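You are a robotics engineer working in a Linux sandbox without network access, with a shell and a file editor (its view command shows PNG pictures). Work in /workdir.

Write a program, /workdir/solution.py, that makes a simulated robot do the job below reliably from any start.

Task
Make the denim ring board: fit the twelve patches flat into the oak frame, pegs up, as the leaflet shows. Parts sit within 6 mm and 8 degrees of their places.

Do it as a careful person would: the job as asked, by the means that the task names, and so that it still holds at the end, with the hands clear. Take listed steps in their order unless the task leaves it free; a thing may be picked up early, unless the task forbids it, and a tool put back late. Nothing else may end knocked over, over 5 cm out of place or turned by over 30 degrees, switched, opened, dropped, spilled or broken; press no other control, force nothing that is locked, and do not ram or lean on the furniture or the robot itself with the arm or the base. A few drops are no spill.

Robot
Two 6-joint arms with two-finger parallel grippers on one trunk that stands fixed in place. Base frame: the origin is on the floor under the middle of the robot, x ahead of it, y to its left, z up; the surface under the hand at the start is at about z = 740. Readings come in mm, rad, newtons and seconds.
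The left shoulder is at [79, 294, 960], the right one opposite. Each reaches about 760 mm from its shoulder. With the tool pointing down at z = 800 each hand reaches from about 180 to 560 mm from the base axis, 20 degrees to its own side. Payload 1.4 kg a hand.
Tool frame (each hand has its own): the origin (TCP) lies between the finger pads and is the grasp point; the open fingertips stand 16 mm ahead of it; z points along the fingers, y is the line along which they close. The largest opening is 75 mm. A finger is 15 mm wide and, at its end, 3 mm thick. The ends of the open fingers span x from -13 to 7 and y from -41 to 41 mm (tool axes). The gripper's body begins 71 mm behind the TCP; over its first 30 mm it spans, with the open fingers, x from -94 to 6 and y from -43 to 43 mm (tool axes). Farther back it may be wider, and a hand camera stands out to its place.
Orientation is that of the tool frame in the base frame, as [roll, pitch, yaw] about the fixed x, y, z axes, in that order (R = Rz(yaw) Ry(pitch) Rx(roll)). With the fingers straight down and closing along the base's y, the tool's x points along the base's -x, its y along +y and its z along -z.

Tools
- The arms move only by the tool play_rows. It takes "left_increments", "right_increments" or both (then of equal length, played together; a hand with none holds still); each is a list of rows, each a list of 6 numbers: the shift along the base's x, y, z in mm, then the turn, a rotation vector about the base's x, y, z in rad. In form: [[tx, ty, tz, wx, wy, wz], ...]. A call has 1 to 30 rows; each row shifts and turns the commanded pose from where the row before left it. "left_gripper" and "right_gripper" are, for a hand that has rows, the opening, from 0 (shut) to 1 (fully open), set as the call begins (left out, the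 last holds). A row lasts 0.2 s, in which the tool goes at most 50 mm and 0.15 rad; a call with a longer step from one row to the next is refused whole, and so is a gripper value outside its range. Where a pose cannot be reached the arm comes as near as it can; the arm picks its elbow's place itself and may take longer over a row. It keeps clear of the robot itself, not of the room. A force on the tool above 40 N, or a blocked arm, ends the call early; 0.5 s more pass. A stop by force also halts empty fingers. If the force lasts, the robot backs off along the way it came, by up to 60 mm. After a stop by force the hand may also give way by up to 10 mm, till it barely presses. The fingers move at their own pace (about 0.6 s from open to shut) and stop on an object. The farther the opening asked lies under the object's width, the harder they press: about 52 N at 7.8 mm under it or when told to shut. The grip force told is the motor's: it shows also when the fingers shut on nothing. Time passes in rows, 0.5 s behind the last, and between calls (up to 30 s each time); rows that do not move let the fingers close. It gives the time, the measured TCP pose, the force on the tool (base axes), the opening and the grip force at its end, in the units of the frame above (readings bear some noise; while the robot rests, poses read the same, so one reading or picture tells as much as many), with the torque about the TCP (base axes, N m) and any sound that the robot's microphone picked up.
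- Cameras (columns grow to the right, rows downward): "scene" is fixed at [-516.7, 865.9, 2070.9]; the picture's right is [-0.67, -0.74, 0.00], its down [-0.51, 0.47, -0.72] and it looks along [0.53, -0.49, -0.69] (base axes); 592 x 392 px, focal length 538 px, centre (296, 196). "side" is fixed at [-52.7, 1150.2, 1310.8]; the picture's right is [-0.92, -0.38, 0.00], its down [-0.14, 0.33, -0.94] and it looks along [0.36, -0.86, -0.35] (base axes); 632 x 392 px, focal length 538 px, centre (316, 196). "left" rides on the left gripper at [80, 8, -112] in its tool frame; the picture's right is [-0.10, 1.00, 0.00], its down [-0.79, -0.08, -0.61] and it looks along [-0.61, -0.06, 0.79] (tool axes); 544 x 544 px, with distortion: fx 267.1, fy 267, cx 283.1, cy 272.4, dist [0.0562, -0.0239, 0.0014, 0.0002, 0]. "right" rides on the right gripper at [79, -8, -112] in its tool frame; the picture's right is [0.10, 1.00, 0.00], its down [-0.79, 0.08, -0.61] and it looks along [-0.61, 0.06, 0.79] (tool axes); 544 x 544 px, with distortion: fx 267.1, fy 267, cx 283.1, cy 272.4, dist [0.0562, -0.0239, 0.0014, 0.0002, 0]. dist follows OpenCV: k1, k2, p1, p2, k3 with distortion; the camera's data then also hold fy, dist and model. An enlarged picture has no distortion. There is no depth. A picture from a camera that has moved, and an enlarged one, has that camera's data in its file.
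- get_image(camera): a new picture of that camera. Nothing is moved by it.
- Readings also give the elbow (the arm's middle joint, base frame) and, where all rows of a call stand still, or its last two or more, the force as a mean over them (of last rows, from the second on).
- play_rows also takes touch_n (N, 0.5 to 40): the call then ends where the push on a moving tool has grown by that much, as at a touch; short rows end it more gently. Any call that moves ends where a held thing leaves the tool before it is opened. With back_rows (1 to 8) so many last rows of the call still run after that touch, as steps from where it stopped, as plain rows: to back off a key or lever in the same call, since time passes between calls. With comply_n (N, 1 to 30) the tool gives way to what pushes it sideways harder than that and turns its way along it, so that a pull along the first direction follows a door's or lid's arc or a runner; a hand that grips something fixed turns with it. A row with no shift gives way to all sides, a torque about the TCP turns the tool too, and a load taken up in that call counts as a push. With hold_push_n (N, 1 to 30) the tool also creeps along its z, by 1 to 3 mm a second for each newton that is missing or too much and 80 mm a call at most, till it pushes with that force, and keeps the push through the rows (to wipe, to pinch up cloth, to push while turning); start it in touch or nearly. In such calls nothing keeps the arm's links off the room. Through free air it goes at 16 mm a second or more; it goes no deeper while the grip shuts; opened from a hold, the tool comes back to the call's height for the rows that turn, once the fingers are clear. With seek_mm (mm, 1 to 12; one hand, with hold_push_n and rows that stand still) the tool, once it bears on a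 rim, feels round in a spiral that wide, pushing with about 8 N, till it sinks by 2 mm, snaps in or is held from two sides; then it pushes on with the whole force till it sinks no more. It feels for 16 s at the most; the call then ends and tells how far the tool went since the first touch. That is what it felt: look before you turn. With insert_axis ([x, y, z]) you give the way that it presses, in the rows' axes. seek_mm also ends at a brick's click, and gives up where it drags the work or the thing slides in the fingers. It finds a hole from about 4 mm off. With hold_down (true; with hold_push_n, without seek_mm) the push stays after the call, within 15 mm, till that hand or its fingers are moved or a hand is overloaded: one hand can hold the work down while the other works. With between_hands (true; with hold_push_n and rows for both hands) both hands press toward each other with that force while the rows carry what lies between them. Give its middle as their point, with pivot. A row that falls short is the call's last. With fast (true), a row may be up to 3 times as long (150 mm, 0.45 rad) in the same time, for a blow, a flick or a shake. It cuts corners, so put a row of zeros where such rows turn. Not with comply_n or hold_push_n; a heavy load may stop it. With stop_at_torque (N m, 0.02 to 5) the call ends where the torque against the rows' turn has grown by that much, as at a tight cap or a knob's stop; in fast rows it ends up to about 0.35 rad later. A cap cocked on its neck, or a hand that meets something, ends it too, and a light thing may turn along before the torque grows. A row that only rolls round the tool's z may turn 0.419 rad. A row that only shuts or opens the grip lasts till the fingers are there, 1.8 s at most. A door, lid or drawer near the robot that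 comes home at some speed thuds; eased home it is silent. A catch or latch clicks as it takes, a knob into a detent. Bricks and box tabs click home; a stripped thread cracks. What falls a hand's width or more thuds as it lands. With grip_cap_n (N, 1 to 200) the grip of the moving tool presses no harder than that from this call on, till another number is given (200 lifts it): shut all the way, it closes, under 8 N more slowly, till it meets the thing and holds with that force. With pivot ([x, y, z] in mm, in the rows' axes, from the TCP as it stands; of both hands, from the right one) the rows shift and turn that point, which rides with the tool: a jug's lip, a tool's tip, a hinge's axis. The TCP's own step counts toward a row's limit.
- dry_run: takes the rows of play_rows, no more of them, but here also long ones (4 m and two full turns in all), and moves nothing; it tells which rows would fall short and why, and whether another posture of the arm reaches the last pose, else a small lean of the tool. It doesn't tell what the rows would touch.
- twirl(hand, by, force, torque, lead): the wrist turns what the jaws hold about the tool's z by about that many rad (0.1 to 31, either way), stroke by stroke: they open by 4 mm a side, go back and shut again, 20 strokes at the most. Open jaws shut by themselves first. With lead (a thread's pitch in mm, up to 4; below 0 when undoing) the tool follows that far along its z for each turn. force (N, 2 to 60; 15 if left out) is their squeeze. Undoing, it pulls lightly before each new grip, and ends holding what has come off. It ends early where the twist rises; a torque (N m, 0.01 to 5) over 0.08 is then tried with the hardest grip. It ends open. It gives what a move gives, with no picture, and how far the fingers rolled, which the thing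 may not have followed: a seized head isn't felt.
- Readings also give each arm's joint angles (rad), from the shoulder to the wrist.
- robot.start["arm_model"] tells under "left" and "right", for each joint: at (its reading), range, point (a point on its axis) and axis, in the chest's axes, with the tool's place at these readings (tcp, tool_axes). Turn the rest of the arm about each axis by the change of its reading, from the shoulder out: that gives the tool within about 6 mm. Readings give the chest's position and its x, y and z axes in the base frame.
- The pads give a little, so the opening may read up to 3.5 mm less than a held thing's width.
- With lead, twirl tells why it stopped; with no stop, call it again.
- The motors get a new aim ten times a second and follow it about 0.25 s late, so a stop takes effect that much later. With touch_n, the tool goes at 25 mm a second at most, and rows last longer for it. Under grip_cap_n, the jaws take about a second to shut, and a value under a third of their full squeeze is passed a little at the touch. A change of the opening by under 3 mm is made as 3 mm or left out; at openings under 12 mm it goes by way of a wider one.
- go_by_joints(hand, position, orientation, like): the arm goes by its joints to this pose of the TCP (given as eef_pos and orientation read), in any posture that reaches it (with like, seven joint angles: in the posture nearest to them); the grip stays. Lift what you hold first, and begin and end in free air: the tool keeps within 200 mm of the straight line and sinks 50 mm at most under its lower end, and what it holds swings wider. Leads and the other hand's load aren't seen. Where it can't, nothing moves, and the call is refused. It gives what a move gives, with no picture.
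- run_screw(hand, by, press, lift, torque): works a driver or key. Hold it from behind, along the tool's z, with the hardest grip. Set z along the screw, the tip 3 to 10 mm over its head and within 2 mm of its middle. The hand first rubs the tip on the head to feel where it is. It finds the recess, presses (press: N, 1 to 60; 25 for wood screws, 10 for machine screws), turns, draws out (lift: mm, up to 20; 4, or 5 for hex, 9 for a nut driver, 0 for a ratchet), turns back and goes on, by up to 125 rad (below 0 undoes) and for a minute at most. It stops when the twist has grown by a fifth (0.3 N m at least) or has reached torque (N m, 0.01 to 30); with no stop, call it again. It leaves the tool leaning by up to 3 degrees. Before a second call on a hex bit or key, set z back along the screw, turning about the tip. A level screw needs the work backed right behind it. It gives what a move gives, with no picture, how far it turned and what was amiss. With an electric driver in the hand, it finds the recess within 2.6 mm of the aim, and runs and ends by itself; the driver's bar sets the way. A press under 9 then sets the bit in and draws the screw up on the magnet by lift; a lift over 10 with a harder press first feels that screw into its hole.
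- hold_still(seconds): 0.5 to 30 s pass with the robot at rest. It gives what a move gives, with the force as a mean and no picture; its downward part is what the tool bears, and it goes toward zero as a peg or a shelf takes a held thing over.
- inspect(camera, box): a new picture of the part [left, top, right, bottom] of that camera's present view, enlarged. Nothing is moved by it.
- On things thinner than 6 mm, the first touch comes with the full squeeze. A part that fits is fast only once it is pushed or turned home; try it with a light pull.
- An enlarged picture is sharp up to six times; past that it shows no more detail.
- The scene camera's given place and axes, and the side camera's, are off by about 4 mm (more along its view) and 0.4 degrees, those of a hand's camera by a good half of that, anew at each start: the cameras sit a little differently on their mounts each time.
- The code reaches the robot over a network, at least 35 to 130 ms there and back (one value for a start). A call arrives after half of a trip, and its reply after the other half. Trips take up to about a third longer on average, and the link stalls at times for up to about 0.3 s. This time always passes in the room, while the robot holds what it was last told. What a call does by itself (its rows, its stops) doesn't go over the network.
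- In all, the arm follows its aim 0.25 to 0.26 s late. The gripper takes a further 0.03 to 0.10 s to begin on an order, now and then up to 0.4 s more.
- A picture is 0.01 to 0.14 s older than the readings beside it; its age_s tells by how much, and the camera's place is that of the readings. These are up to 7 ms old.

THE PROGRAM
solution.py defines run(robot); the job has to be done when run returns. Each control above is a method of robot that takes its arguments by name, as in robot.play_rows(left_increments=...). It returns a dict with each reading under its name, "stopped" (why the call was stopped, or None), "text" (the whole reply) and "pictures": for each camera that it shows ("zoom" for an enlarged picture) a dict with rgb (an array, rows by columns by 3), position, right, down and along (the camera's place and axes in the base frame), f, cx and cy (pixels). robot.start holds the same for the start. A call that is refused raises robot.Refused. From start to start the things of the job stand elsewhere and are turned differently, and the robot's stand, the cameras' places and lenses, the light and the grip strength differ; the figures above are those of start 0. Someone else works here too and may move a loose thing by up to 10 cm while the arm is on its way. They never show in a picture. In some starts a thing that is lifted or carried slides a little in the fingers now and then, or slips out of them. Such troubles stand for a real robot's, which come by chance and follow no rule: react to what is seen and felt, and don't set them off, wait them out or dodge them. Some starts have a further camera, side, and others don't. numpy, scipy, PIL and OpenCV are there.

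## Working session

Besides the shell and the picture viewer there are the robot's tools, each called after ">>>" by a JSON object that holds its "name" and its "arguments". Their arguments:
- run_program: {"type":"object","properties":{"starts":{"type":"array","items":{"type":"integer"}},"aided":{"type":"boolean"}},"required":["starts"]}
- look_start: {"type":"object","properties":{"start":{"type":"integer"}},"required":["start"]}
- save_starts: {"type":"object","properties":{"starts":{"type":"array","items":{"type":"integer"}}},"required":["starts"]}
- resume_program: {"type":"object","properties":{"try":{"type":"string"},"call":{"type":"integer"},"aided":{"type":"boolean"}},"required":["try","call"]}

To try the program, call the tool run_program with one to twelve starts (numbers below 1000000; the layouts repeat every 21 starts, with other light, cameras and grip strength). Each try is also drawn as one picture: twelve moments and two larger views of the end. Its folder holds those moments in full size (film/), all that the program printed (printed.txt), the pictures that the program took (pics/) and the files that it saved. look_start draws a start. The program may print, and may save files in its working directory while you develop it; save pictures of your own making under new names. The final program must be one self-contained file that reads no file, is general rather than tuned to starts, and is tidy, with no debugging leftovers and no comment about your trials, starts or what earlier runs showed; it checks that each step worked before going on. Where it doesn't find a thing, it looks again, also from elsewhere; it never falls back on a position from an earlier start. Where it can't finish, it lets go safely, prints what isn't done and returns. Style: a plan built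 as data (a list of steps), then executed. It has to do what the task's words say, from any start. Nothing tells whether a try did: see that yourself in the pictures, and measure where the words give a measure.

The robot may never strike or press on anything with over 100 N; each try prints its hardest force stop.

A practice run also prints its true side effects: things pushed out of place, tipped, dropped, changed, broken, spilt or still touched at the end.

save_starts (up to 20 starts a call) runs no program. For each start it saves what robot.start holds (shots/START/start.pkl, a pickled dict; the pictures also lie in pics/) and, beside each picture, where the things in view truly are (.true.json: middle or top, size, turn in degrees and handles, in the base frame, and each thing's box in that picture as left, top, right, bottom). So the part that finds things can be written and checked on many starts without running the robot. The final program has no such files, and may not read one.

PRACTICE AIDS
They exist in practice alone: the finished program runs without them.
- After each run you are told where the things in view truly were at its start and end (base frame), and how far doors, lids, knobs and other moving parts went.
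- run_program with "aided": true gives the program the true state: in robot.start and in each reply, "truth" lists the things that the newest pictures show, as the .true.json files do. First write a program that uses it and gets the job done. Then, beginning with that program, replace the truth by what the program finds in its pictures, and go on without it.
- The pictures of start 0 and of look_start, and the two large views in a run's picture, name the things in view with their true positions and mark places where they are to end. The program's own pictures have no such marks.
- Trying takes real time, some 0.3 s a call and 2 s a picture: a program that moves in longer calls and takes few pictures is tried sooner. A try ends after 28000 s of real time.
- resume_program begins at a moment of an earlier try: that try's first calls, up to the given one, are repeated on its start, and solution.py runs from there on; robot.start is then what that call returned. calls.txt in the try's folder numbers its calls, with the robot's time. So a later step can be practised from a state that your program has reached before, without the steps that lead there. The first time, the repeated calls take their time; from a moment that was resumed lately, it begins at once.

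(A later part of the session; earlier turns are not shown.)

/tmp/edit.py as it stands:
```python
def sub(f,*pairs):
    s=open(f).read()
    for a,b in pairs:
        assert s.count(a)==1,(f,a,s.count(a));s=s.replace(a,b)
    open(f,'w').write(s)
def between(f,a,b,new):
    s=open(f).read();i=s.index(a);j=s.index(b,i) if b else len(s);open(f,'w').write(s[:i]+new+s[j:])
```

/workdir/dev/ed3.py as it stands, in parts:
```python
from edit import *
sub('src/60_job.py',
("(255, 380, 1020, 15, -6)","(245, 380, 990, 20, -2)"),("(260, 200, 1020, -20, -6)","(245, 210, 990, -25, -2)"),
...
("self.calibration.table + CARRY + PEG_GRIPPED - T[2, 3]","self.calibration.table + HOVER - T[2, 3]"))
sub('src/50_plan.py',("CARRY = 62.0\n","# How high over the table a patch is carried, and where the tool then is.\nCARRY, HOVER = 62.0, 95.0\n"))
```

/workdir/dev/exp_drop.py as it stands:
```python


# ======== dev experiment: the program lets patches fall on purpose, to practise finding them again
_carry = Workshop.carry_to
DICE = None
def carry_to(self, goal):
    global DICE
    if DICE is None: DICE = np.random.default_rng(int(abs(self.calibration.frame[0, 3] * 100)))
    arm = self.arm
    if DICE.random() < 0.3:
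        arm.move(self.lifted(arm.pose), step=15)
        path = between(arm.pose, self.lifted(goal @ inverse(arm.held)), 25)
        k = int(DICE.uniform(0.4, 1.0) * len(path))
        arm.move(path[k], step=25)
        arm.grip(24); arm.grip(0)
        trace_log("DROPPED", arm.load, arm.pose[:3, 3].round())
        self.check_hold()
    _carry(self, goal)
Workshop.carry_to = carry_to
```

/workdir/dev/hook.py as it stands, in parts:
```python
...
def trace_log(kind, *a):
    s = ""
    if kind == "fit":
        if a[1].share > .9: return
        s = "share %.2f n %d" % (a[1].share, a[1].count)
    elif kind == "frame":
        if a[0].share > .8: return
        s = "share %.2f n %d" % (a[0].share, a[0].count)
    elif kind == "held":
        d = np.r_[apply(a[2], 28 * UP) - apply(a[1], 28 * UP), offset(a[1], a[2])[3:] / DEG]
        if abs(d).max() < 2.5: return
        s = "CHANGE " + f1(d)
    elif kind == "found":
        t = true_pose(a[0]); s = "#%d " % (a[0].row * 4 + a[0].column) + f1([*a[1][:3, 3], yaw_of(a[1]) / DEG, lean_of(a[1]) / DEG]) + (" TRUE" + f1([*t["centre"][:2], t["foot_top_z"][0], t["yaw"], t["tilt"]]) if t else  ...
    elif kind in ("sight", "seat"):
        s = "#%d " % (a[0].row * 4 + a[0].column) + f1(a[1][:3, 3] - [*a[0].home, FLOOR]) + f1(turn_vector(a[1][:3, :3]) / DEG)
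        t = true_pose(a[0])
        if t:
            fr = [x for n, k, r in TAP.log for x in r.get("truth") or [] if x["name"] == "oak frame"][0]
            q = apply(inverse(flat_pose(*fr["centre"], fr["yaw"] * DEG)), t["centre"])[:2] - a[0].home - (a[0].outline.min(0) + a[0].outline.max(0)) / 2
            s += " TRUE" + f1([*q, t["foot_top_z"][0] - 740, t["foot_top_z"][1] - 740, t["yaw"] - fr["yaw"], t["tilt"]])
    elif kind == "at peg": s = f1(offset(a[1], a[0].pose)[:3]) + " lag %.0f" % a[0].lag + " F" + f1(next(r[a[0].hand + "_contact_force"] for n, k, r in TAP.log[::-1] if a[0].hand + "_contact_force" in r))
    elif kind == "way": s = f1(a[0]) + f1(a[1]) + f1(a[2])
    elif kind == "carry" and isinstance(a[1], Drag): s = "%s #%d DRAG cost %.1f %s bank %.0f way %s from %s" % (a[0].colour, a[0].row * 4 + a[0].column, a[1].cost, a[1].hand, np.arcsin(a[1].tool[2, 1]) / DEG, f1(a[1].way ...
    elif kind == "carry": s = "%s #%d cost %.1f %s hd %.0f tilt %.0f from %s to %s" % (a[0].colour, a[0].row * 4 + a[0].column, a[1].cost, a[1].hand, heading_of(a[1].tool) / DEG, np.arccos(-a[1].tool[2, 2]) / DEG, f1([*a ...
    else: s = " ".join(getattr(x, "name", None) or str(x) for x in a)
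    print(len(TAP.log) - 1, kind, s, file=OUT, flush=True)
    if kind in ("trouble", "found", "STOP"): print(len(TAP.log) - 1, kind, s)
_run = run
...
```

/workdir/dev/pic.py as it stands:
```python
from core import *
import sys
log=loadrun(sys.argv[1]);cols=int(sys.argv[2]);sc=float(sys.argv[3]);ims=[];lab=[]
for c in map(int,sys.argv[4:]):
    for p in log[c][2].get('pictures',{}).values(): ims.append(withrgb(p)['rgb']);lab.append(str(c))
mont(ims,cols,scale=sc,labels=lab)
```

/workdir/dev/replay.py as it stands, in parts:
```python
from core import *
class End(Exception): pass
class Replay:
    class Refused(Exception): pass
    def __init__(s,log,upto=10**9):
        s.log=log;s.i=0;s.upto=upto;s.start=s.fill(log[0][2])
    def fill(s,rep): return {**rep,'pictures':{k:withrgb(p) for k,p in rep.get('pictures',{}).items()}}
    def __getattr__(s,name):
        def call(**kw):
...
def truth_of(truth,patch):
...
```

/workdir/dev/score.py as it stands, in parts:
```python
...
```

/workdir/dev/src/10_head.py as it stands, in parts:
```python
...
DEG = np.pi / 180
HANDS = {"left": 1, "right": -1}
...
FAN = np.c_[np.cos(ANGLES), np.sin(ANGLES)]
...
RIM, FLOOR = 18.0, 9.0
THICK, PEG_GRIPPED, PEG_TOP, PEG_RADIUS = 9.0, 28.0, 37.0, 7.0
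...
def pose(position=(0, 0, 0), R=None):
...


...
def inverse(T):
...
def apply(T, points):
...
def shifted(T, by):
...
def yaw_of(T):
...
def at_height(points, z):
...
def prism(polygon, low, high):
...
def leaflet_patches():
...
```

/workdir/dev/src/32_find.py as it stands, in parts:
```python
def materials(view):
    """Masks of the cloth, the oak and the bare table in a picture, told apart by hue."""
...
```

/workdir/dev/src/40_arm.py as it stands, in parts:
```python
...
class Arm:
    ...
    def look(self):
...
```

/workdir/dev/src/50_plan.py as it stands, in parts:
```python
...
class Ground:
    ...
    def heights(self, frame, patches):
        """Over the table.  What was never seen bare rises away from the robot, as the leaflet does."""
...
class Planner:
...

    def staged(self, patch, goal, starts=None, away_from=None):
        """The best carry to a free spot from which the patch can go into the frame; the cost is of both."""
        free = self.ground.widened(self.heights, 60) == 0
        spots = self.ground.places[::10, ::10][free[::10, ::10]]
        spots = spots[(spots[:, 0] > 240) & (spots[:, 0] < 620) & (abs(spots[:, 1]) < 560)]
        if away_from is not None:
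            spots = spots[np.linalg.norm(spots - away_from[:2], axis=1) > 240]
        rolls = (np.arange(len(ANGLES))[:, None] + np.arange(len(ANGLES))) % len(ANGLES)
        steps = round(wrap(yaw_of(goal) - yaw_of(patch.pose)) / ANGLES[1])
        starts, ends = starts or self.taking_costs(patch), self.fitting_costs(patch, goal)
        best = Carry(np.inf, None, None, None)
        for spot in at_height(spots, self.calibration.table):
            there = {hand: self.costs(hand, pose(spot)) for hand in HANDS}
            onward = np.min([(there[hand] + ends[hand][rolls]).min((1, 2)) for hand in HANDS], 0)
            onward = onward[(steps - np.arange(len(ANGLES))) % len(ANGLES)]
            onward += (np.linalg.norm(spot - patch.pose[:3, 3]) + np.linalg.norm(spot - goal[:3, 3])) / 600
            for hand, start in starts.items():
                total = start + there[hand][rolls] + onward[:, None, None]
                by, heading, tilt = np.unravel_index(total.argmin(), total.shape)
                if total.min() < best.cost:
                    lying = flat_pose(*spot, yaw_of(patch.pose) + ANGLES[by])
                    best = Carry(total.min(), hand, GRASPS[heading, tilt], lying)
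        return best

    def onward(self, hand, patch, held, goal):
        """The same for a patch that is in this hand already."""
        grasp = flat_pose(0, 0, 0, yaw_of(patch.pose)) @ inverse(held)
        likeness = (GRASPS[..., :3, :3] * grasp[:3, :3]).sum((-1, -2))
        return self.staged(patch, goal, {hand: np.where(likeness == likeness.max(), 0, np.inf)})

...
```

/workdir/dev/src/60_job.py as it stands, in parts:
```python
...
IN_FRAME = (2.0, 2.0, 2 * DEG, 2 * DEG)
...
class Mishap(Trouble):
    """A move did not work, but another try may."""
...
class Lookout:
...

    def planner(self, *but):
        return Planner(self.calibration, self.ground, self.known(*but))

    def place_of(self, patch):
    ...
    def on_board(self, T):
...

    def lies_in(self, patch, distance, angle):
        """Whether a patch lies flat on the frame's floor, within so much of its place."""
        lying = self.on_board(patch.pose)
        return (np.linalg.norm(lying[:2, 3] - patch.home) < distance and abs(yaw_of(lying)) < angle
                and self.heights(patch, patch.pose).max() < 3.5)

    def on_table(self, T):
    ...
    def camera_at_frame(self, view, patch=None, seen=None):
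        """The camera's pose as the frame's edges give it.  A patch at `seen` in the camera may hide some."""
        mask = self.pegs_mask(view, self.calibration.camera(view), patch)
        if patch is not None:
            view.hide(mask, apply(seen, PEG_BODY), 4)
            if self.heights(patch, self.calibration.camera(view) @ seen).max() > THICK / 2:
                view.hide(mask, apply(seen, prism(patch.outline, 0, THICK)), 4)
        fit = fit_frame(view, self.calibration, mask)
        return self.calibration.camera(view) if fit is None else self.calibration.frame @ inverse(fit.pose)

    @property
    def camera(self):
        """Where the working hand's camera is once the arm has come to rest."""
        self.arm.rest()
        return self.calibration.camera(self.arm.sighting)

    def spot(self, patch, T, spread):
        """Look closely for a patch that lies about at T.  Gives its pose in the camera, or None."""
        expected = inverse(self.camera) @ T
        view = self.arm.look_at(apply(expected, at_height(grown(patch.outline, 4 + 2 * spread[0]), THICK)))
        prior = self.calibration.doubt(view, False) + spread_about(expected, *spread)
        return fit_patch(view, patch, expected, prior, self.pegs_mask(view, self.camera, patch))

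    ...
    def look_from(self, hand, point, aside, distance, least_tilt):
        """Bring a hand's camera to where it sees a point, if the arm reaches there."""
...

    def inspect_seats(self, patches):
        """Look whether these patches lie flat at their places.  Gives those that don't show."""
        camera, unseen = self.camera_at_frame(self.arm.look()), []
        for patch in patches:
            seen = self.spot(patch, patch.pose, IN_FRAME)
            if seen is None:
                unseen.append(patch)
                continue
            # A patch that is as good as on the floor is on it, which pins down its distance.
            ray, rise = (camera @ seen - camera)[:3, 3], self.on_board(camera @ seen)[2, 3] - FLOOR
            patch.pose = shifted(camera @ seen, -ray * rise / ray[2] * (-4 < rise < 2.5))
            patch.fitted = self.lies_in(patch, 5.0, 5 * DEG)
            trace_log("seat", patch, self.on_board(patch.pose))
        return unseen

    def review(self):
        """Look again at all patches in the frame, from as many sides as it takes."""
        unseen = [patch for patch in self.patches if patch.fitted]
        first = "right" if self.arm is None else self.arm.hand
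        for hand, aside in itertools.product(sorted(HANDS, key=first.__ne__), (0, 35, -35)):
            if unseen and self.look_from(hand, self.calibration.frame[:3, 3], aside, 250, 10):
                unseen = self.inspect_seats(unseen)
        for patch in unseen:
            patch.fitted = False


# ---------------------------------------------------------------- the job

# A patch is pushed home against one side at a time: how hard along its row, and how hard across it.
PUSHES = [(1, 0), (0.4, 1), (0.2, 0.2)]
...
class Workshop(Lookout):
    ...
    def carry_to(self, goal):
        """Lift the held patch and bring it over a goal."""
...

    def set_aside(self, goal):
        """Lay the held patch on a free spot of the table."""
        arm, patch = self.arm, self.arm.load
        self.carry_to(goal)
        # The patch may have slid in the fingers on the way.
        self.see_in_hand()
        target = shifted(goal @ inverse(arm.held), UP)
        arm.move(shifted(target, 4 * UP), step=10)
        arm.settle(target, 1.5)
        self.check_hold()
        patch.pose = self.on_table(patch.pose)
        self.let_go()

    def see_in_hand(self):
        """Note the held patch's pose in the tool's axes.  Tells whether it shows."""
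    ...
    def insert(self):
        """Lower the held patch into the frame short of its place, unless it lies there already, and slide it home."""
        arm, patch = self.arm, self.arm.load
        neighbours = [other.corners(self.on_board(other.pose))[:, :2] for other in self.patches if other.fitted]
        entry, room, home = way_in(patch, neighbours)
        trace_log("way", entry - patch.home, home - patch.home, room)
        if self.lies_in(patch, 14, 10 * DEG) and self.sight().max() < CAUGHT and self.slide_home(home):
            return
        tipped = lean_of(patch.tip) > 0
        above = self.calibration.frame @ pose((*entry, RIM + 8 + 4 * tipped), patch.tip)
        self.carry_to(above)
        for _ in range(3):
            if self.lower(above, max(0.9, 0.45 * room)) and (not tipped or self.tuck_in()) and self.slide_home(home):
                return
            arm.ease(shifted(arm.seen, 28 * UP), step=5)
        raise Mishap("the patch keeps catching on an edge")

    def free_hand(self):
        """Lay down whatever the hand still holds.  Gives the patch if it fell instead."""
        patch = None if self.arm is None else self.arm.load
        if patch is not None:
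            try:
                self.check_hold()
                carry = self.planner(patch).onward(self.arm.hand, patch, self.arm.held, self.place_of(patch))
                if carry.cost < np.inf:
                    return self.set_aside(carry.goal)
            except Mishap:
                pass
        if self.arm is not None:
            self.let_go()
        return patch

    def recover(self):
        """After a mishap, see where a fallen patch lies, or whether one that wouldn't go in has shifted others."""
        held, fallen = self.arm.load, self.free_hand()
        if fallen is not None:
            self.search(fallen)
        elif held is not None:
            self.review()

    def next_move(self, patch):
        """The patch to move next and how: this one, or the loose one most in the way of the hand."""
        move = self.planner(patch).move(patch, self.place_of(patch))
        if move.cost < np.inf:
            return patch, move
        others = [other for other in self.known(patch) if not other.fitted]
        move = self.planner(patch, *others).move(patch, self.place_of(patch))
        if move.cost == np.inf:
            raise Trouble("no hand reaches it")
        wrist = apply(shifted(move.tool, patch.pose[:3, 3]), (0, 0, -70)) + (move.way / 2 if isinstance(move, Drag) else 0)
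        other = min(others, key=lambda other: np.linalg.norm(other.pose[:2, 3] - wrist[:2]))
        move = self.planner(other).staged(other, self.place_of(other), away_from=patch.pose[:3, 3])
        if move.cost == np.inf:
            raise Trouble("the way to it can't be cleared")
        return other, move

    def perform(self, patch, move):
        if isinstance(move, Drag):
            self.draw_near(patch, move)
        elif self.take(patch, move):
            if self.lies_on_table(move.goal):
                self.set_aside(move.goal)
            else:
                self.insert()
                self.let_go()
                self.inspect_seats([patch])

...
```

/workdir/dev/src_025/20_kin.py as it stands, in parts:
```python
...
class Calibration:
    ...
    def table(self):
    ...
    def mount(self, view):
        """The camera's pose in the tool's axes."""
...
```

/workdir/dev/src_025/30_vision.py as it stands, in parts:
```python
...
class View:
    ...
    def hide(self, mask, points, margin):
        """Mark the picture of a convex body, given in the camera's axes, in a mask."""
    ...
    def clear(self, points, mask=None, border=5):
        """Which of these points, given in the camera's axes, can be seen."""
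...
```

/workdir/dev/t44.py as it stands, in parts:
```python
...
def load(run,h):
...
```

```bash
cd /workdir; python3 dev/score.py runs/026_*; grep "carry\|found\|trouble\|SHORT\|held" runs/026_start13/trace.txt | cut -c1-150; cat > dev/t47.py <<'E'
from replay import *
import sys
# true places of the patches over time
log=pickle.load(open('/workdir/runs/'+sys.argv[1]+'/log.pk','rb'));P=sorted(leaflet_patches(),key=lambda p:(p.row,p.column))
for k in map(int,sys.argv[2:]):
    last=None
    for i,(n,kw,r) in enumerate(log):
        t=truth_of(r.get('truth'),P[k])
        if t:
            v=np.r_[t['centre'],t['yaw'],t['tilt']]
            if last is None or abs(v-last).max()>3: print('#',k,i,v);last=v
E
python3 dev/t47.py 026_start13 10 2 | head -30
```

```text
026_start13 {'frame': 9, 'carry': 20, 'at': 18, 'way': 12, 'sight': 70, 'seat': 36, 'grip': 1, 'fit': 3, 'found': 2}
   (-0,2) (2,1) (-2,2) (0,1) (-0,3) (1,3) (0,3) (-0,3) (-0,3) (-1,1) (-3,3) (0,0) 
026_start14 {'frame': 7, 'carry': 17, 'at': 17, 'way': 12, 'sight': 69, 'seat': 36, 'fit': 1}
   (-0,2) (2,1) (-1,2) (0,1) (-0,3) (2,3) (1,3) (-0,3) (-0,4) (-1,3) (-1,1) (0,1) 
026_start5 {'frame': 18, 'carry': 19, 'at': 18, 'way': 14, 'sight': 76, 'seat': 50, 'fit': 2, 'grip': 1, 'held': 1}
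   (1,2) (3,1) (-1,1) (1,1) (1,2) (1,2) (-1,3) (1,2) (1,3) (1,1) (-2,2) (1,0) 
82 carry grey #0 cost 2.5 left hd -5 tilt 10 from [449.3 407.3 740.1 -60.0 0.0] to [320.0 220.0]
99 carry grey #0 cost 1.1 right hd 50 tilt 30 from [318.8 220.2 740.1 -64.9 0.0] to frame
131 carry pale #3 DRAG cost 12.9 right bank -16 way [-64.6 17.8 0.0] from [756.1 -491.9 740.1 165.0]
145 carry pale #3 cost 9.9 right hd -15 tilt 49 from [703.2 -500.2 740.1 161.7 0.0] to [280.0 20.0]
160 carry pale #3 cost 3.2 left hd -60 tilt 40 from [279.6 19.7 740.1 -118.0 0.0] to frame
201 carry dark #2 cost 4.4 left hd 20 tilt 25 from [608.7 337.3 740.1 25.0 0.0] to [320.0 220.0]
215 carry dark #2 cost 2.7 right hd 80 tilt 40 from [346.0 205.0 740.1 -29.8 0.0] to frame
225 found #2 [317.3 216.8 746.3 -22.5 9.8] TRUE[332.0 209.0 740.0 -23.0 10.0]
225 carry dark #2 cost 2.8 right hd 85 tilt 40 from [317.3 216.8 746.3 -22.5 9.8] to frame
254 carry cream #1 cost 8.9 right hd -5 tilt 52 from [752.7 -331.2 740.1 -165.0 0.0] to [400.0 -260.0]
269 carry cream #1 cost 1.4 right hd -15 tilt 30 from [399.6 -260.7 740.1 -129.8 0.0] to frame
308 carry pale #4 cost 3.1 right hd 110 tilt 25 from [306.8 -226.7 740.1 70.0 0.0] to frame
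341 carry grey #7 cost 1.3 left hd 25 tilt 30 from [555.1 220.1 740.1 -20.0 0.0] to frame
375 carry dark #5 cost 4.3 left hd -75 tilt 43 from [421.0 274.0 740.1 -140.0 0.0] to frame
406 carry cream #6 cost 1.3 right hd -55 tilt 30 from [443.5 -409.1 740.1 165.0 0.0] to frame
452 carry cream #8 cost 0.1 right hd 45 tilt 15 from [347.2 -53.8 740.1 -55.0 0.0] to frame
494 carry dark #11 cost 2.4 right hd -40 tilt 15 from [534.0 -288.5 740.1 55.0 0.0] to [280.0 -60.0]
512 carry dark #11 cost 0.9 left hd -100 tilt 25 from [280.1 -59.3 740.1 -175.1 0.0] to frame
559 carry pale #10 cost 0.5 right hd 40 tilt 25 from [333.1 108.8 740.1 -95.0 0.0] to frame
567 found #10 [278.0 216.2 740.5 -103.0 0.3] TRUE[291.0 212.0 740.0 -103.0 0.0]
567 carry pale #10 cost 1.1 right hd 60 tilt 25 from [278.0 216.2 740.1 -103.0 0.0] to frame
614 carry grey #9 cost 0.8 right hd -40 tilt 20 from [585.5 -448.5 740.1 160.0 0.0] to frame
# 10 0 [344. 105. 758. -94.   0.]
# 10 159 [327. 163. 759. -93.   0.]
# 10 160 [314. 202. 759. -97.   0.]
# 10 214 [ 293.  212.  759. -103.    0.]
# 10 577 [ 288.  206.  816. -103.    1.]
# 10 578 [499. -59. 828. -90.   8.]
# 10 582 [502. -51. 788. -90.   8.]
# 10 590 [501. -52. 772. -90.   8.]
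# 10 594 [506. -55. 771. -90.   9.]
# 10 598 [504. -55. 768. -90.   0.]
# 10 602 [502. -44. 768. -90.   1.]
# 2 0 [620. 329. 758.  26.   0.]
# 2 209 [617. 329. 814.  26.   1.]
# 2 210 [325. 215. 821. -29.   1.]
# 2 213 [349. 201. 786. -30.  23.]
# 2 214 [332. 209. 765. -23.  10.]
# 2 233 [330. 206. 816. -23.  10.]
# 2 234 [613. -50. 823. -89.   0.]
# 2 238 [617. -51. 789. -90.   0.]
# 2 242 [618. -52. 768. -90.   0.]
# 2 246 [622. -42. 768. -90.   0.]
```

```bash
cd /workdir; awk '$1>=452' runs/026_start13/trace.txt | grep -v "at peg" | cut -c1-130 | head -56; awk '$1>=430' runs/026_start5/trace.txt | grep  "carry\|way\|held\|seat #[89]\|seat #1[01]" | cut -c1-130
```

```text
452 seat #6 [-0.3 2.1 0.0][-0.2 0.0 0.4] TRUE[0.3 2.6 9.0 46.0 0.0 0.0]
452 carry cream #8 cost 0.1 right hd 45 tilt 15 from [347.2 -53.8 740.1 -55.0 0.0] to frame
460 way [-5.5 -4.0][0.8 -1.2][6.1]
465 sight #8 [-6.2 -6.9 54.9][-7.7 0.5 0.7] TRUE[-6.0 -3.9 60.0 105.0 1.0 8.0]
469 sight #8 [-4.9 -3.7 22.9][-8.1 0.1 -0.3] TRUE[-5.0 -0.9 28.0 74.0 0.0 8.0]
473 sight #8 [-5.4 -2.4 4.1][-7.8 0.1 -0.3] TRUE[-5.0 0.1 10.0 55.0 0.0 8.0]
477 sight #8 [-3.1 2.8 3.0][-8.5 0.1 -0.1] TRUE[-3.0 6.1 9.0 55.0 0.0 9.0]
481 sight #8 [-3.2 3.1 -0.8][-0.7 0.3 -0.5] TRUE[-3.0 3.1 9.0 47.0 -1.0 1.0]
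485 sight #8 [0.1 2.5 -0.2][1.3 0.4 0.1] TRUE[-0.0 2.1 9.0 48.0 0.0 1.0]
489 sight #8 [0.0 0.2 0.1][0.5 0.6 0.1] TRUE[1.0 0.1 9.0 47.0 0.0 1.0]
494 seat #8 [0.2 -0.4 0.0][0.0 0.1 0.1] TRUE[-0.0 0.1 9.0 46.0 0.0 0.0]
494 carry dark #11 cost 2.4 right hd -40 tilt 15 from [534.0 -288.5 740.1 55.0 0.0] to [280.0 -60.0]
512 carry dark #11 cost 0.9 left hd -100 tilt 25 from [280.1 -59.3 740.1 -175.1 0.0] to frame
520 way [5.5 -2.5][-0.8 -1.2][6.2]
525 sight #11 [11.0 -9.1 58.1][-7.7 -0.6 -0.6] TRUE[11.1 -5.7 63.0 107.0 0.0 8.0]
529 sight #11 [2.4 0.6 21.3][-8.1 0.2 0.1] TRUE[3.1 4.3 26.0 70.0 0.0 8.0]
533 sight #11 [4.2 -1.1 21.0][-8.0 -0.1 0.4] TRUE[4.1 2.3 26.0 70.0 1.0 8.0]
537 sight #11 [4.8 -0.6 4.1][-7.9 -0.1 0.4] TRUE[5.1 2.3 9.0 52.0 0.0 8.0]
541 sight #11 [4.8 2.9 3.5][-8.4 -0.3 -0.0] TRUE[5.1 6.3 8.0 52.0 0.0 8.0]
545 sight #11 [4.6 4.3 -0.1][-0.1 -0.1 -0.1] TRUE[5.1 5.3 9.0 46.0 0.0 0.0]
550 sight #11 [0.2 3.5 0.6][1.6 -0.5 0.0] TRUE[0.1 3.3 9.0 48.0 0.0 2.0]
554 sight #11 [0.0 0.1 0.2][0.5 -0.3 -0.1] TRUE[0.1 0.3 9.0 47.0 0.0 1.0]
559 seat #11 [0.0 -0.2 0.0][0.0 -0.0 -0.1] TRUE[0.1 0.3 9.0 46.0 0.0 0.0]
559 carry pale #10 cost 0.5 right hd 40 tilt 25 from [333.1 108.8 740.1 -95.0 0.0] to frame
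563 fit share 0.00 n 0
567 found #10 [278.0 216.2 740.5 -103.0 0.3] TRUE[291.0 212.0 740.0 -103.0 0.0]
567 carry pale #10 cost 1.1 right hd 60 tilt 25 from [278.0 216.2 740.1 -103.0 0.0] to frame
576 way [5.8 -2.5][-1.0 -1.0][6.0]
581 sight #10 [12.3 -4.5 61.5][-8.0 0.3 0.3] TRUE[12.3 -0.3 66.0 110.0 0.0 8.0]
585 sight #10 [2.9 -1.2 20.7][-8.3 -0.0 -0.3] TRUE[4.3 2.7 25.0 70.0 0.0 8.0]
589 sight #10 [4.7 -2.8 20.3][-8.0 -0.1 -0.1] TRUE[6.3 0.7 25.0 70.0 0.0 8.0]
593 sight #10 [5.2 -2.1 5.1][-7.9 0.1 -0.0] TRUE[5.3 1.7 10.0 54.0 0.0 8.0]
597 sight #10 [7.8 2.5 4.3][-8.9 0.0 0.0] TRUE[8.3 6.7 9.0 54.0 0.0 9.0]
601 frame share 0.80 n 157
601 sight #10 [6.4 3.5 -0.2][-0.1 -0.3 -0.4] TRUE[8.3 4.7 9.0 46.0 0.0 0.0]
605 sight #10 [-4.1 2.3 0.3][1.7 -0.3 -0.1] TRUE[-2.7 2.7 9.0 47.0 0.0 1.0]
609 sight #10 [-4.3 1.8 -0.2][1.1 -0.2 -0.2] TRUE[-2.7 2.7 9.0 47.0 0.0 1.0]
614 seat #10 [-2.7 1.6 0.0][0.4 -0.2 -0.1] TRUE[-2.7 2.7 9.0 46.0 0.0 0.0]
614 carry grey #9 cost 0.8 right hd -40 tilt 20 from [585.5 -448.5 740.1 160.0 0.0] to frame
621 way [-1.5 -12.5][0.0 -1.0][6.0]
626 sight #9 [7.1 -15.3 57.9][-8.1 0.3 0.2] TRUE[6.7 -10.2 62.0 108.0 0.0 8.0]
630 sight #9 [-6.7 -12.1 25.2][-8.2 0.1 0.1] TRUE[-6.3 -8.2 29.0 75.0 0.0 8.0]
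634 frame share 0.78 n 155
634 sight #9 [-1.3 -13.1 18.4][-7.5 0.2 0.8] TRUE[-1.3 -8.2 23.0 68.0 0.0 8.0]
638 frame share 0.69 n 143
638 sight #9 [-0.8 -12.3 6.1][-7.3 0.1 0.8] TRUE[-0.3 -8.2 11.0 56.0 0.0 8.0]
642 frame share 0.70 n 187
642 sight #9 [0.9 2.0 4.4][-8.5 0.2 0.6] TRUE[1.7 5.8 9.0 54.0 0.0 9.0]
646 sight #9 [0.7 3.1 0.3][-0.6 0.3 -0.1] TRUE[1.7 4.8 9.0 47.0 0.0 1.0]
650 frame share 0.79 n 221
650 sight #9 [0.7 3.1 -0.9][2.0 -0.2 -0.0] TRUE[1.7 3.8 9.0 48.0 0.0 1.0]
654 frame share 0.76 n 204
654 sight #9 [-1.4 -0.8 -1.1][0.4 -0.0 0.4] TRUE[-1.3 0.8 9.0 46.0 0.0 0.0]
659 seat #9 [-0.5 -0.8 0.0][0.5 0.0 0.5] TRUE[-1.3 0.8 9.0 46.0 0.0 0.0]
663 seat #0 [0.8 1.2 0.0][-0.2 0.1 0.0] TRUE[-0.0 1.8 9.0 46.0 0.0 0.0]
664 seat #3 [-0.4 1.3 0.0][0.0 -0.3 -0.3] TRUE[0.0 1.2 9.0 46.0 0.0 0.0]
464 seat #8 [-0.3 1.9 0.0][-0.0 0.0 -0.2] TRUE[1.0 3.1 9.0 46.0 0.0 0.0]
464 carry dark #11 cost 3.1 right hd -25 tilt 40 from [614.4 -380.2 740.1 -170.0 0.0] to frame
470 way [5.5 -2.2][-0.8 -1.2][6.1]
512 seat #11 [0.0 0.0 0.0][-0.1 0.1 -0.7] TRUE[1.1 1.3 9.0 46.0 -1.0 0.0]
512 carry pale #10 cost 1.3 left hd -5 tilt 30 from [634.0 310.2 740.1 -90.0 0.0] to frame
520 way [6.0 -2.8][-0.8 -1.0][6.0]
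558 seat #10 [-1.9 0.6 0.0][0.3 0.2 0.2] TRUE[-1.7 1.7 9.0 46.0 0.0 0.0]
558 carry grey #9 cost 0.5 right hd 5 tilt 25 from [531.7 -124.7 740.1 -135.0 0.0] to frame
568 way [-0.8 -14.5][0.0 -1.0][6.0]
610 seat #9 [0.0 -0.9 0.0][0.4 0.1 0.2] TRUE[0.7 0.8 9.0 46.0 0.0 0.0]
622 seat #8 [0.2 2.8 0.0][-0.8 0.0 0.0] TRUE[1.0 4.1 9.0 46.0 0.0 0.0]
623 seat #11 [-0.8 -0.9 0.0][-0.4 -0.5 -0.0] TRUE[1.1 0.3 9.0 46.0 0.0 0.0]
624 seat #10 [-2.6 0.3 0.0][0.0 -0.5 -0.1] TRUE[-1.7 1.7 9.0 46.0 0.0 0.0]
625 seat #9 [-0.6 -0.7 0.0][0.0 -0.4 0.1] TRUE[0.7 0.8 9.0 46.0 0.0 0.0]
629 carry pale #3 cost 0.6 left hd -15 tilt 25 from [569.2 161.8 753.3 -87.4 6.3] to frame
639 way [9.0 0.5][-0.8 1.2][0.7]
641 held CHANGE [-0.9 -0.2 2.6 -0.1 0.2 -0.3]
651 carry dark #2 cost 1.0 left hd -20 tilt 30 from [570.4 112.0 752.2 -88.7 1.8] to frame
658 way [2.5 0.7][-1.0 1.2][0.4]
682 seat #8 [0.8 2.3 0.0][-0.2 0.2 0.0] TRUE[1.0 3.1 9.0 46.0 0.0 0.0]
683 seat #11 [-0.1 -0.8 0.0][0.4 0.1 0.0] TRUE[1.1 0.3 9.0 46.0 0.0 0.0]
684 seat #10 [-1.8 0.2 0.0][0.4 0.8 0.1] TRUE[-1.7 1.7 9.0 46.0 0.0 0.0]
685 seat #9 [0.2 -0.9 0.0][-0.2 0.7 0.2] TRUE[0.7 0.8 9.0 46.0 0.0 0.0]
```

```bash
cd /workdir; awk '$1>=604 && $1<=672' runs/026_start5/trace.txt | cut -c1-130; cd dev; python3 pic.py 026_start5 3 0.9 613 614 615 616 617 618
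```

```text
605 sight #9 [-0.9 -0.4 0.0][0.2 0.1 0.0] TRUE[0.7 0.8 9.0 46.0 0.0 0.0]
609 frame share 0.77 n 262
610 seat #9 [0.0 -0.9 0.0][0.4 0.1 0.2] TRUE[0.7 0.8 9.0 46.0 0.0 0.0]
614 seat #0 [0.3 1.1 0.0][-0.7 -0.2 -0.0] TRUE[1.0 1.8 9.0 46.0 0.0 0.0]
615 fit share 0.00 n 0
616 seat #2 [-0.5 -2.4 3.1][-1.5 0.9 1.0] TRUE[-0.7 2.0 9.0 46.0 0.0 0.0]
617 seat #1 [1.7 0.9 0.0][-0.5 -0.4 -0.0] TRUE[2.7 1.2 9.0 46.0 0.0 0.0]
618 seat #4 [0.0 2.2 0.0][-0.5 -0.3 -0.4] TRUE[-0.0 3.1 9.0 46.0 0.0 0.0]
619 seat #7 [-0.5 1.9 0.0][-0.6 -0.4 0.1] TRUE[1.0 3.2 9.0 46.0 0.0 0.0]
620 seat #5 [-0.6 2.1 0.0][-0.5 -0.3 0.3] TRUE[-0.3 3.0 9.0 46.0 0.0 0.0]
621 seat #6 [-1.9 1.9 0.0][-0.6 -0.3 -0.4] TRUE[-0.7 2.6 9.0 46.0 0.0 0.0]
622 seat #8 [0.2 2.8 0.0][-0.8 0.0 0.0] TRUE[1.0 4.1 9.0 46.0 0.0 0.0]
623 seat #11 [-0.8 -0.9 0.0][-0.4 -0.5 -0.0] TRUE[1.1 0.3 9.0 46.0 0.0 0.0]
624 seat #10 [-2.6 0.3 0.0][0.0 -0.5 -0.1] TRUE[-1.7 1.7 9.0 46.0 0.0 0.0]
625 seat #9 [-0.6 -0.7 0.0][0.0 -0.4 0.1] TRUE[0.7 0.8 9.0 46.0 0.0 0.0]
629 seat #3 [10.0 -2.1 4.2][-3.0 5.5 2.4] TRUE[1.0 1.2 9.0 46.0 0.0 0.0]
629 carry pale #3 cost 0.6 left hd -15 tilt 25 from [569.2 161.8 753.3 -87.4 6.3] to frame
638 at peg [-0.8 0.6 -1.9] lag 7 F[-0.6 -0.3 0.4]
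639 way [9.0 0.5][-0.8 1.2][0.7]
641 held CHANGE [-0.9 -0.2 2.6 -0.1 0.2 -0.3]
642 sight #3 [5.5 0.7 0.0][-0.1 -0.1 -0.1] TRUE[6.0 0.2 9.0 46.0 0.0 0.0]
646 sight #3 [0.7 2.0 0.3][-0.4 -1.6 -0.6] TRUE[0.0 1.2 9.0 48.0 0.0 2.0]
651 seat #3 [0.2 1.2 0.0][-0.1 -0.2 -0.6] TRUE[1.0 1.2 9.0 46.0 0.0 0.0]
651 carry dark #2 cost 1.0 left hd -20 tilt 30 from [570.4 112.0 752.2 -88.7 1.8] to frame
657 at peg [-0.5 -0.1 -0.8] lag 5 F[-6.9 2.1 0.1]
658 way [2.5 0.7][-1.0 1.2][0.4]
661 sight #2 [3.4 1.7 -0.2][-0.0 0.2 -0.0] TRUE[4.3 1.0 9.0 46.0 0.0 0.0]
665 sight #2 [-1.1 1.6 0.3][-0.5 -0.9 -0.5] TRUE[-0.7 1.0 9.0 47.0 0.0 1.0]
670 seat #2 [-1.5 1.1 0.0][-0.1 -0.1 -0.6] TRUE[-0.7 1.0 9.0 46.0 0.0 0.0]
```

View /workdir/tmp/m.png

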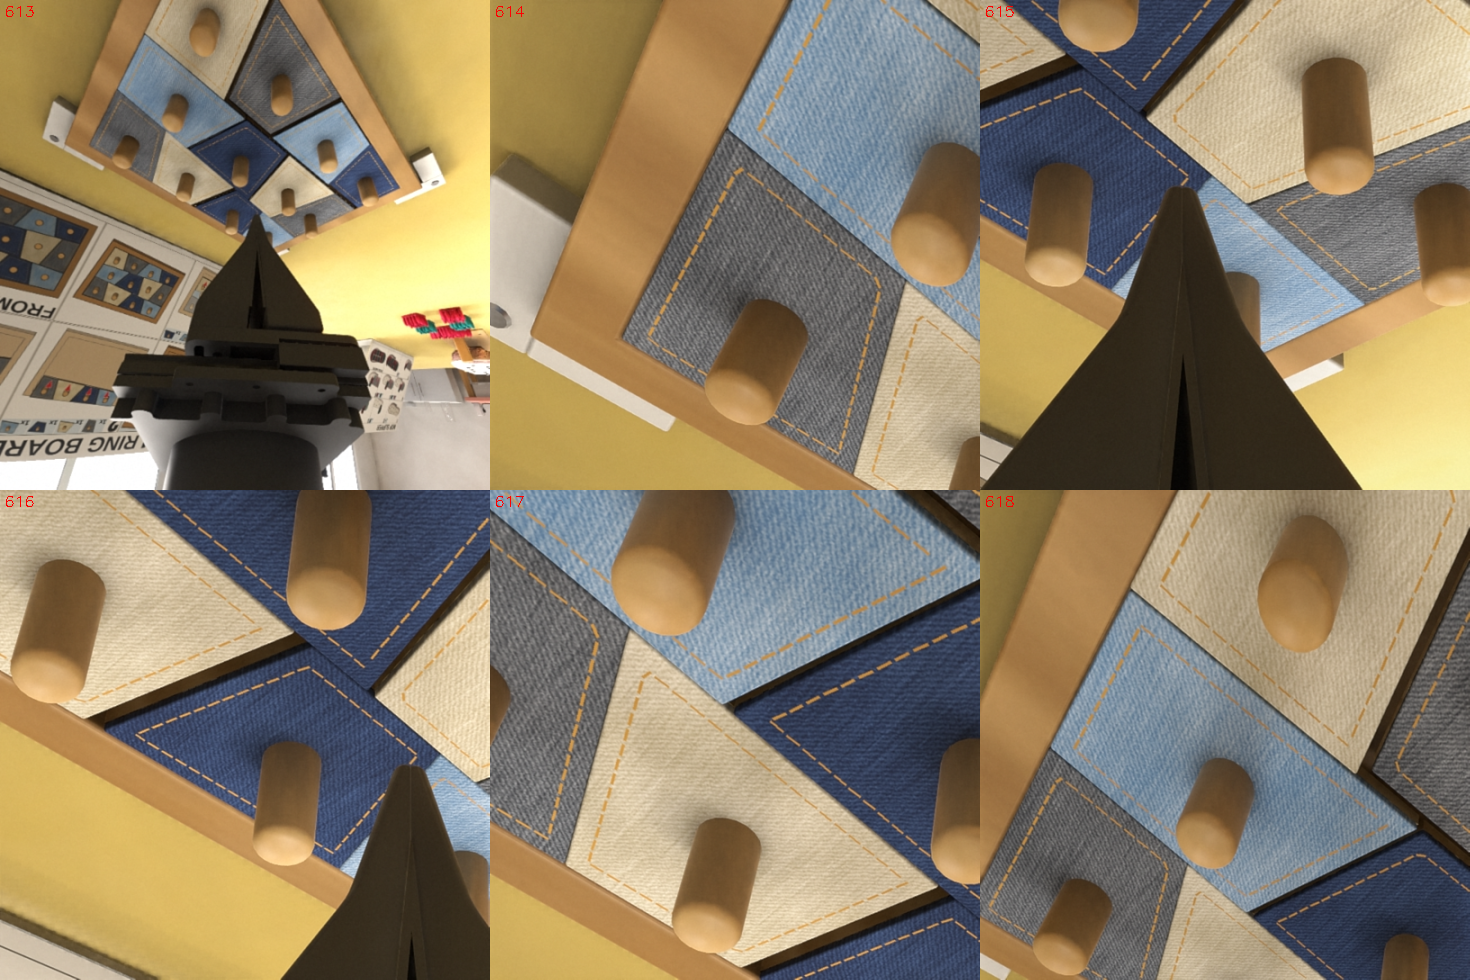

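```bash
cd /workdir/dev; cat > ed4.py <<'E'
from edit import *
between('src/60_job.py','    def inspect_seats(self','\n\n# ---------------------------------------------------------------- the job','''    def inspect_seats(self, patches):
        """Look whether these patches lie flat at their places.  Gives those that don't show so."""
        camera = self.camera_at_frame(self.arm.look())
        for patch in patches:
            seen = self.spot(patch, patch.pose, IN_FRAME)
            patch.fitted = False
            if seen is not None:
                # A patch that is as good as on the floor is on it, which pins down its distance.
                ray, rise = (camera @ seen - camera)[:3, 3], self.on_board(camera @ seen)[2, 3] - FLOOR
                lying = shifted(camera @ seen, -ray * rise / ray[2] * (-4 < rise < 2.5))
                trace_log("seat", patch, self.on_board(lying))
                if self.lies_in(patch, lying, 5.2, 5 * DEG):
                    patch.pose, patch.fitted = lying, True
        return [patch for patch in patches if not patch.fitted]

    def review(self, patches):
        """Look at patches in the frame from as many sides as it takes to see them well seated."""
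        for hand, aside in itertools.product(sorted(HANDS, key=self.arm.hand.__ne__), (0, 35, -35)):
            if not patches:
                return
            point = np.mean([patch.pose[:3, 3] for patch in patches], 0) + (20, 0, 0)
            if self.look_from(hand, point, aside, 250, 10):
                patches = self.inspect_seats(patches)
        for patch in patches:
            patch.fitted = False
''')
sub('src/60_job.py',
('''    def lies_in(self, patch, distance, angle):
        """Whether a patch lies flat on the frame's floor, within so much of its place."""
        lying = self.on_board(patch.pose)
        return (np.linalg.norm(lying[:2, 3] - patch.home) < distance and abs(yaw_of(lying)) < angle
                and self.heights(patch, patch.pose).max() < 3.5)
''','''    def lies_in(self, patch, T, distance, angle):
        """Whether a patch at T lies flat on the frame's floor, within so much of its place."""
        lying = self.on_board(T)
        return (np.linalg.norm(lying[:2, 3] - patch.home) < distance and abs(yaw_of(lying)) < angle
                and self.heights(patch, T).max() < 3.5)
'''),
("self.lies_in(patch, 14, 10 * DEG)","self.lies_in(patch, patch.pose, 14, 10 * DEG)"),
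('''    def planner(self, *but):''','''    @property
    def fitted(self):
        return [patch for patch in self.patches if patch.fitted]

    def planner(self, *but):'''),
("for other in self.patches if other.fitted]","for other in self.fitted]"),
("            self.review()\n\n    def next_move","            self.review(self.fitted)\n\n    def next_move"),
("            self.review()\n            amiss","            self.review(self.fitted)\n            amiss"),
("                self.inspect_seats([patch])","                self.review(self.inspect_seats([patch]))"),
('''    def set_aside(self, goal):
        """Lay the held patch on a free spot of the table."""
        arm, patch = self.arm, self.arm.load
        self.carry_to(goal)
        # The patch may have slid in the fingers on the way.
        self.see_in_hand()
''','''    def is_bare(self, spot):
        """Whether the table shows bare round a spot, as far as the patch held over it lets it be seen."""
        view = self.arm.look()
        hidden, carried = view.blind.copy(), inverse(self.calibration.mount(view)) @ self.arm.held
        view.hide(hidden, apply(carried, prism(self.arm.load.outline, 0, THICK)), 8)
        points = apply(inverse(self.camera), spot + at_height(np.concatenate([r * FAN for r in (15, 30, 45)]), THICK))
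        return (view.clear(points, hidden) & ~view.clear(points, materials(view)[0])).sum() < 6

    def free_spot(self, *away_from):
        """Where the held patch is best laid down."""
        patch = self.arm.load
        carry = self.planner(patch).onward(self.arm.hand, patch, self.arm.held, self.place_of(patch), away_from)
        if carry.cost == np.inf:
            raise Mishap("there is no free spot within reach")
        return carry.goal

    def set_aside(self, goal):
        """Lay the held patch on a free spot of the table, or on another if that one is taken by now."""
        arm, patch, taken = self.arm, self.arm.load, []
        while True:
            self.carry_to(goal)
            self.see_in_hand()
            if len(taken) > 2 or self.is_bare(goal[:3, 3]):
                break
            trace_log("TAKEN", goal[:2, 3])
            taken.append(goal[:3, 3])
            goal = self.free_spot(*taken)
'''),
('''                carry = self.planner(patch).onward(self.arm.hand, patch, self.arm.held, self.place_of(patch))
                if carry.cost < np.inf:
                    return self.set_aside(carry.goal)
''','''                self.set_aside(self.free_spot())
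                return None
'''),
("away_from=patch.pose[:3, 3])","away_from=[patch.pose[:3, 3]], distance=240)"))
sub('src/50_plan.py',
("def staged(self, patch, goal, starts=None, away_from=None):","def staged(self, patch, goal, starts=None, away_from=(), distance=130):"),
("""        if away_from is not None:
            spots = spots[np.linalg.norm(spots - away_from[:2], axis=1) > 240]
""","""        for point in away_from:
            spots = spots[np.linalg.norm(spots - point[:2], axis=1) > distance]
"""),
("def onward(self, hand, patch, held, goal):","def onward(self, hand, patch, held, goal, away_from):"),
("np.where(likeness == likeness.max(), 0, np.inf)})","np.where(likeness == likeness.max(), 0, np.inf)}, away_from)"))
sub('hook.py',('("trouble", "found", "STOP")','("trouble", "found", "STOP", "TAKEN", "DROPPED")'))
E
python3 ed4.py; ./build.sh exp_drop.py hook.py
```

```text
1838 ../solution.py
```

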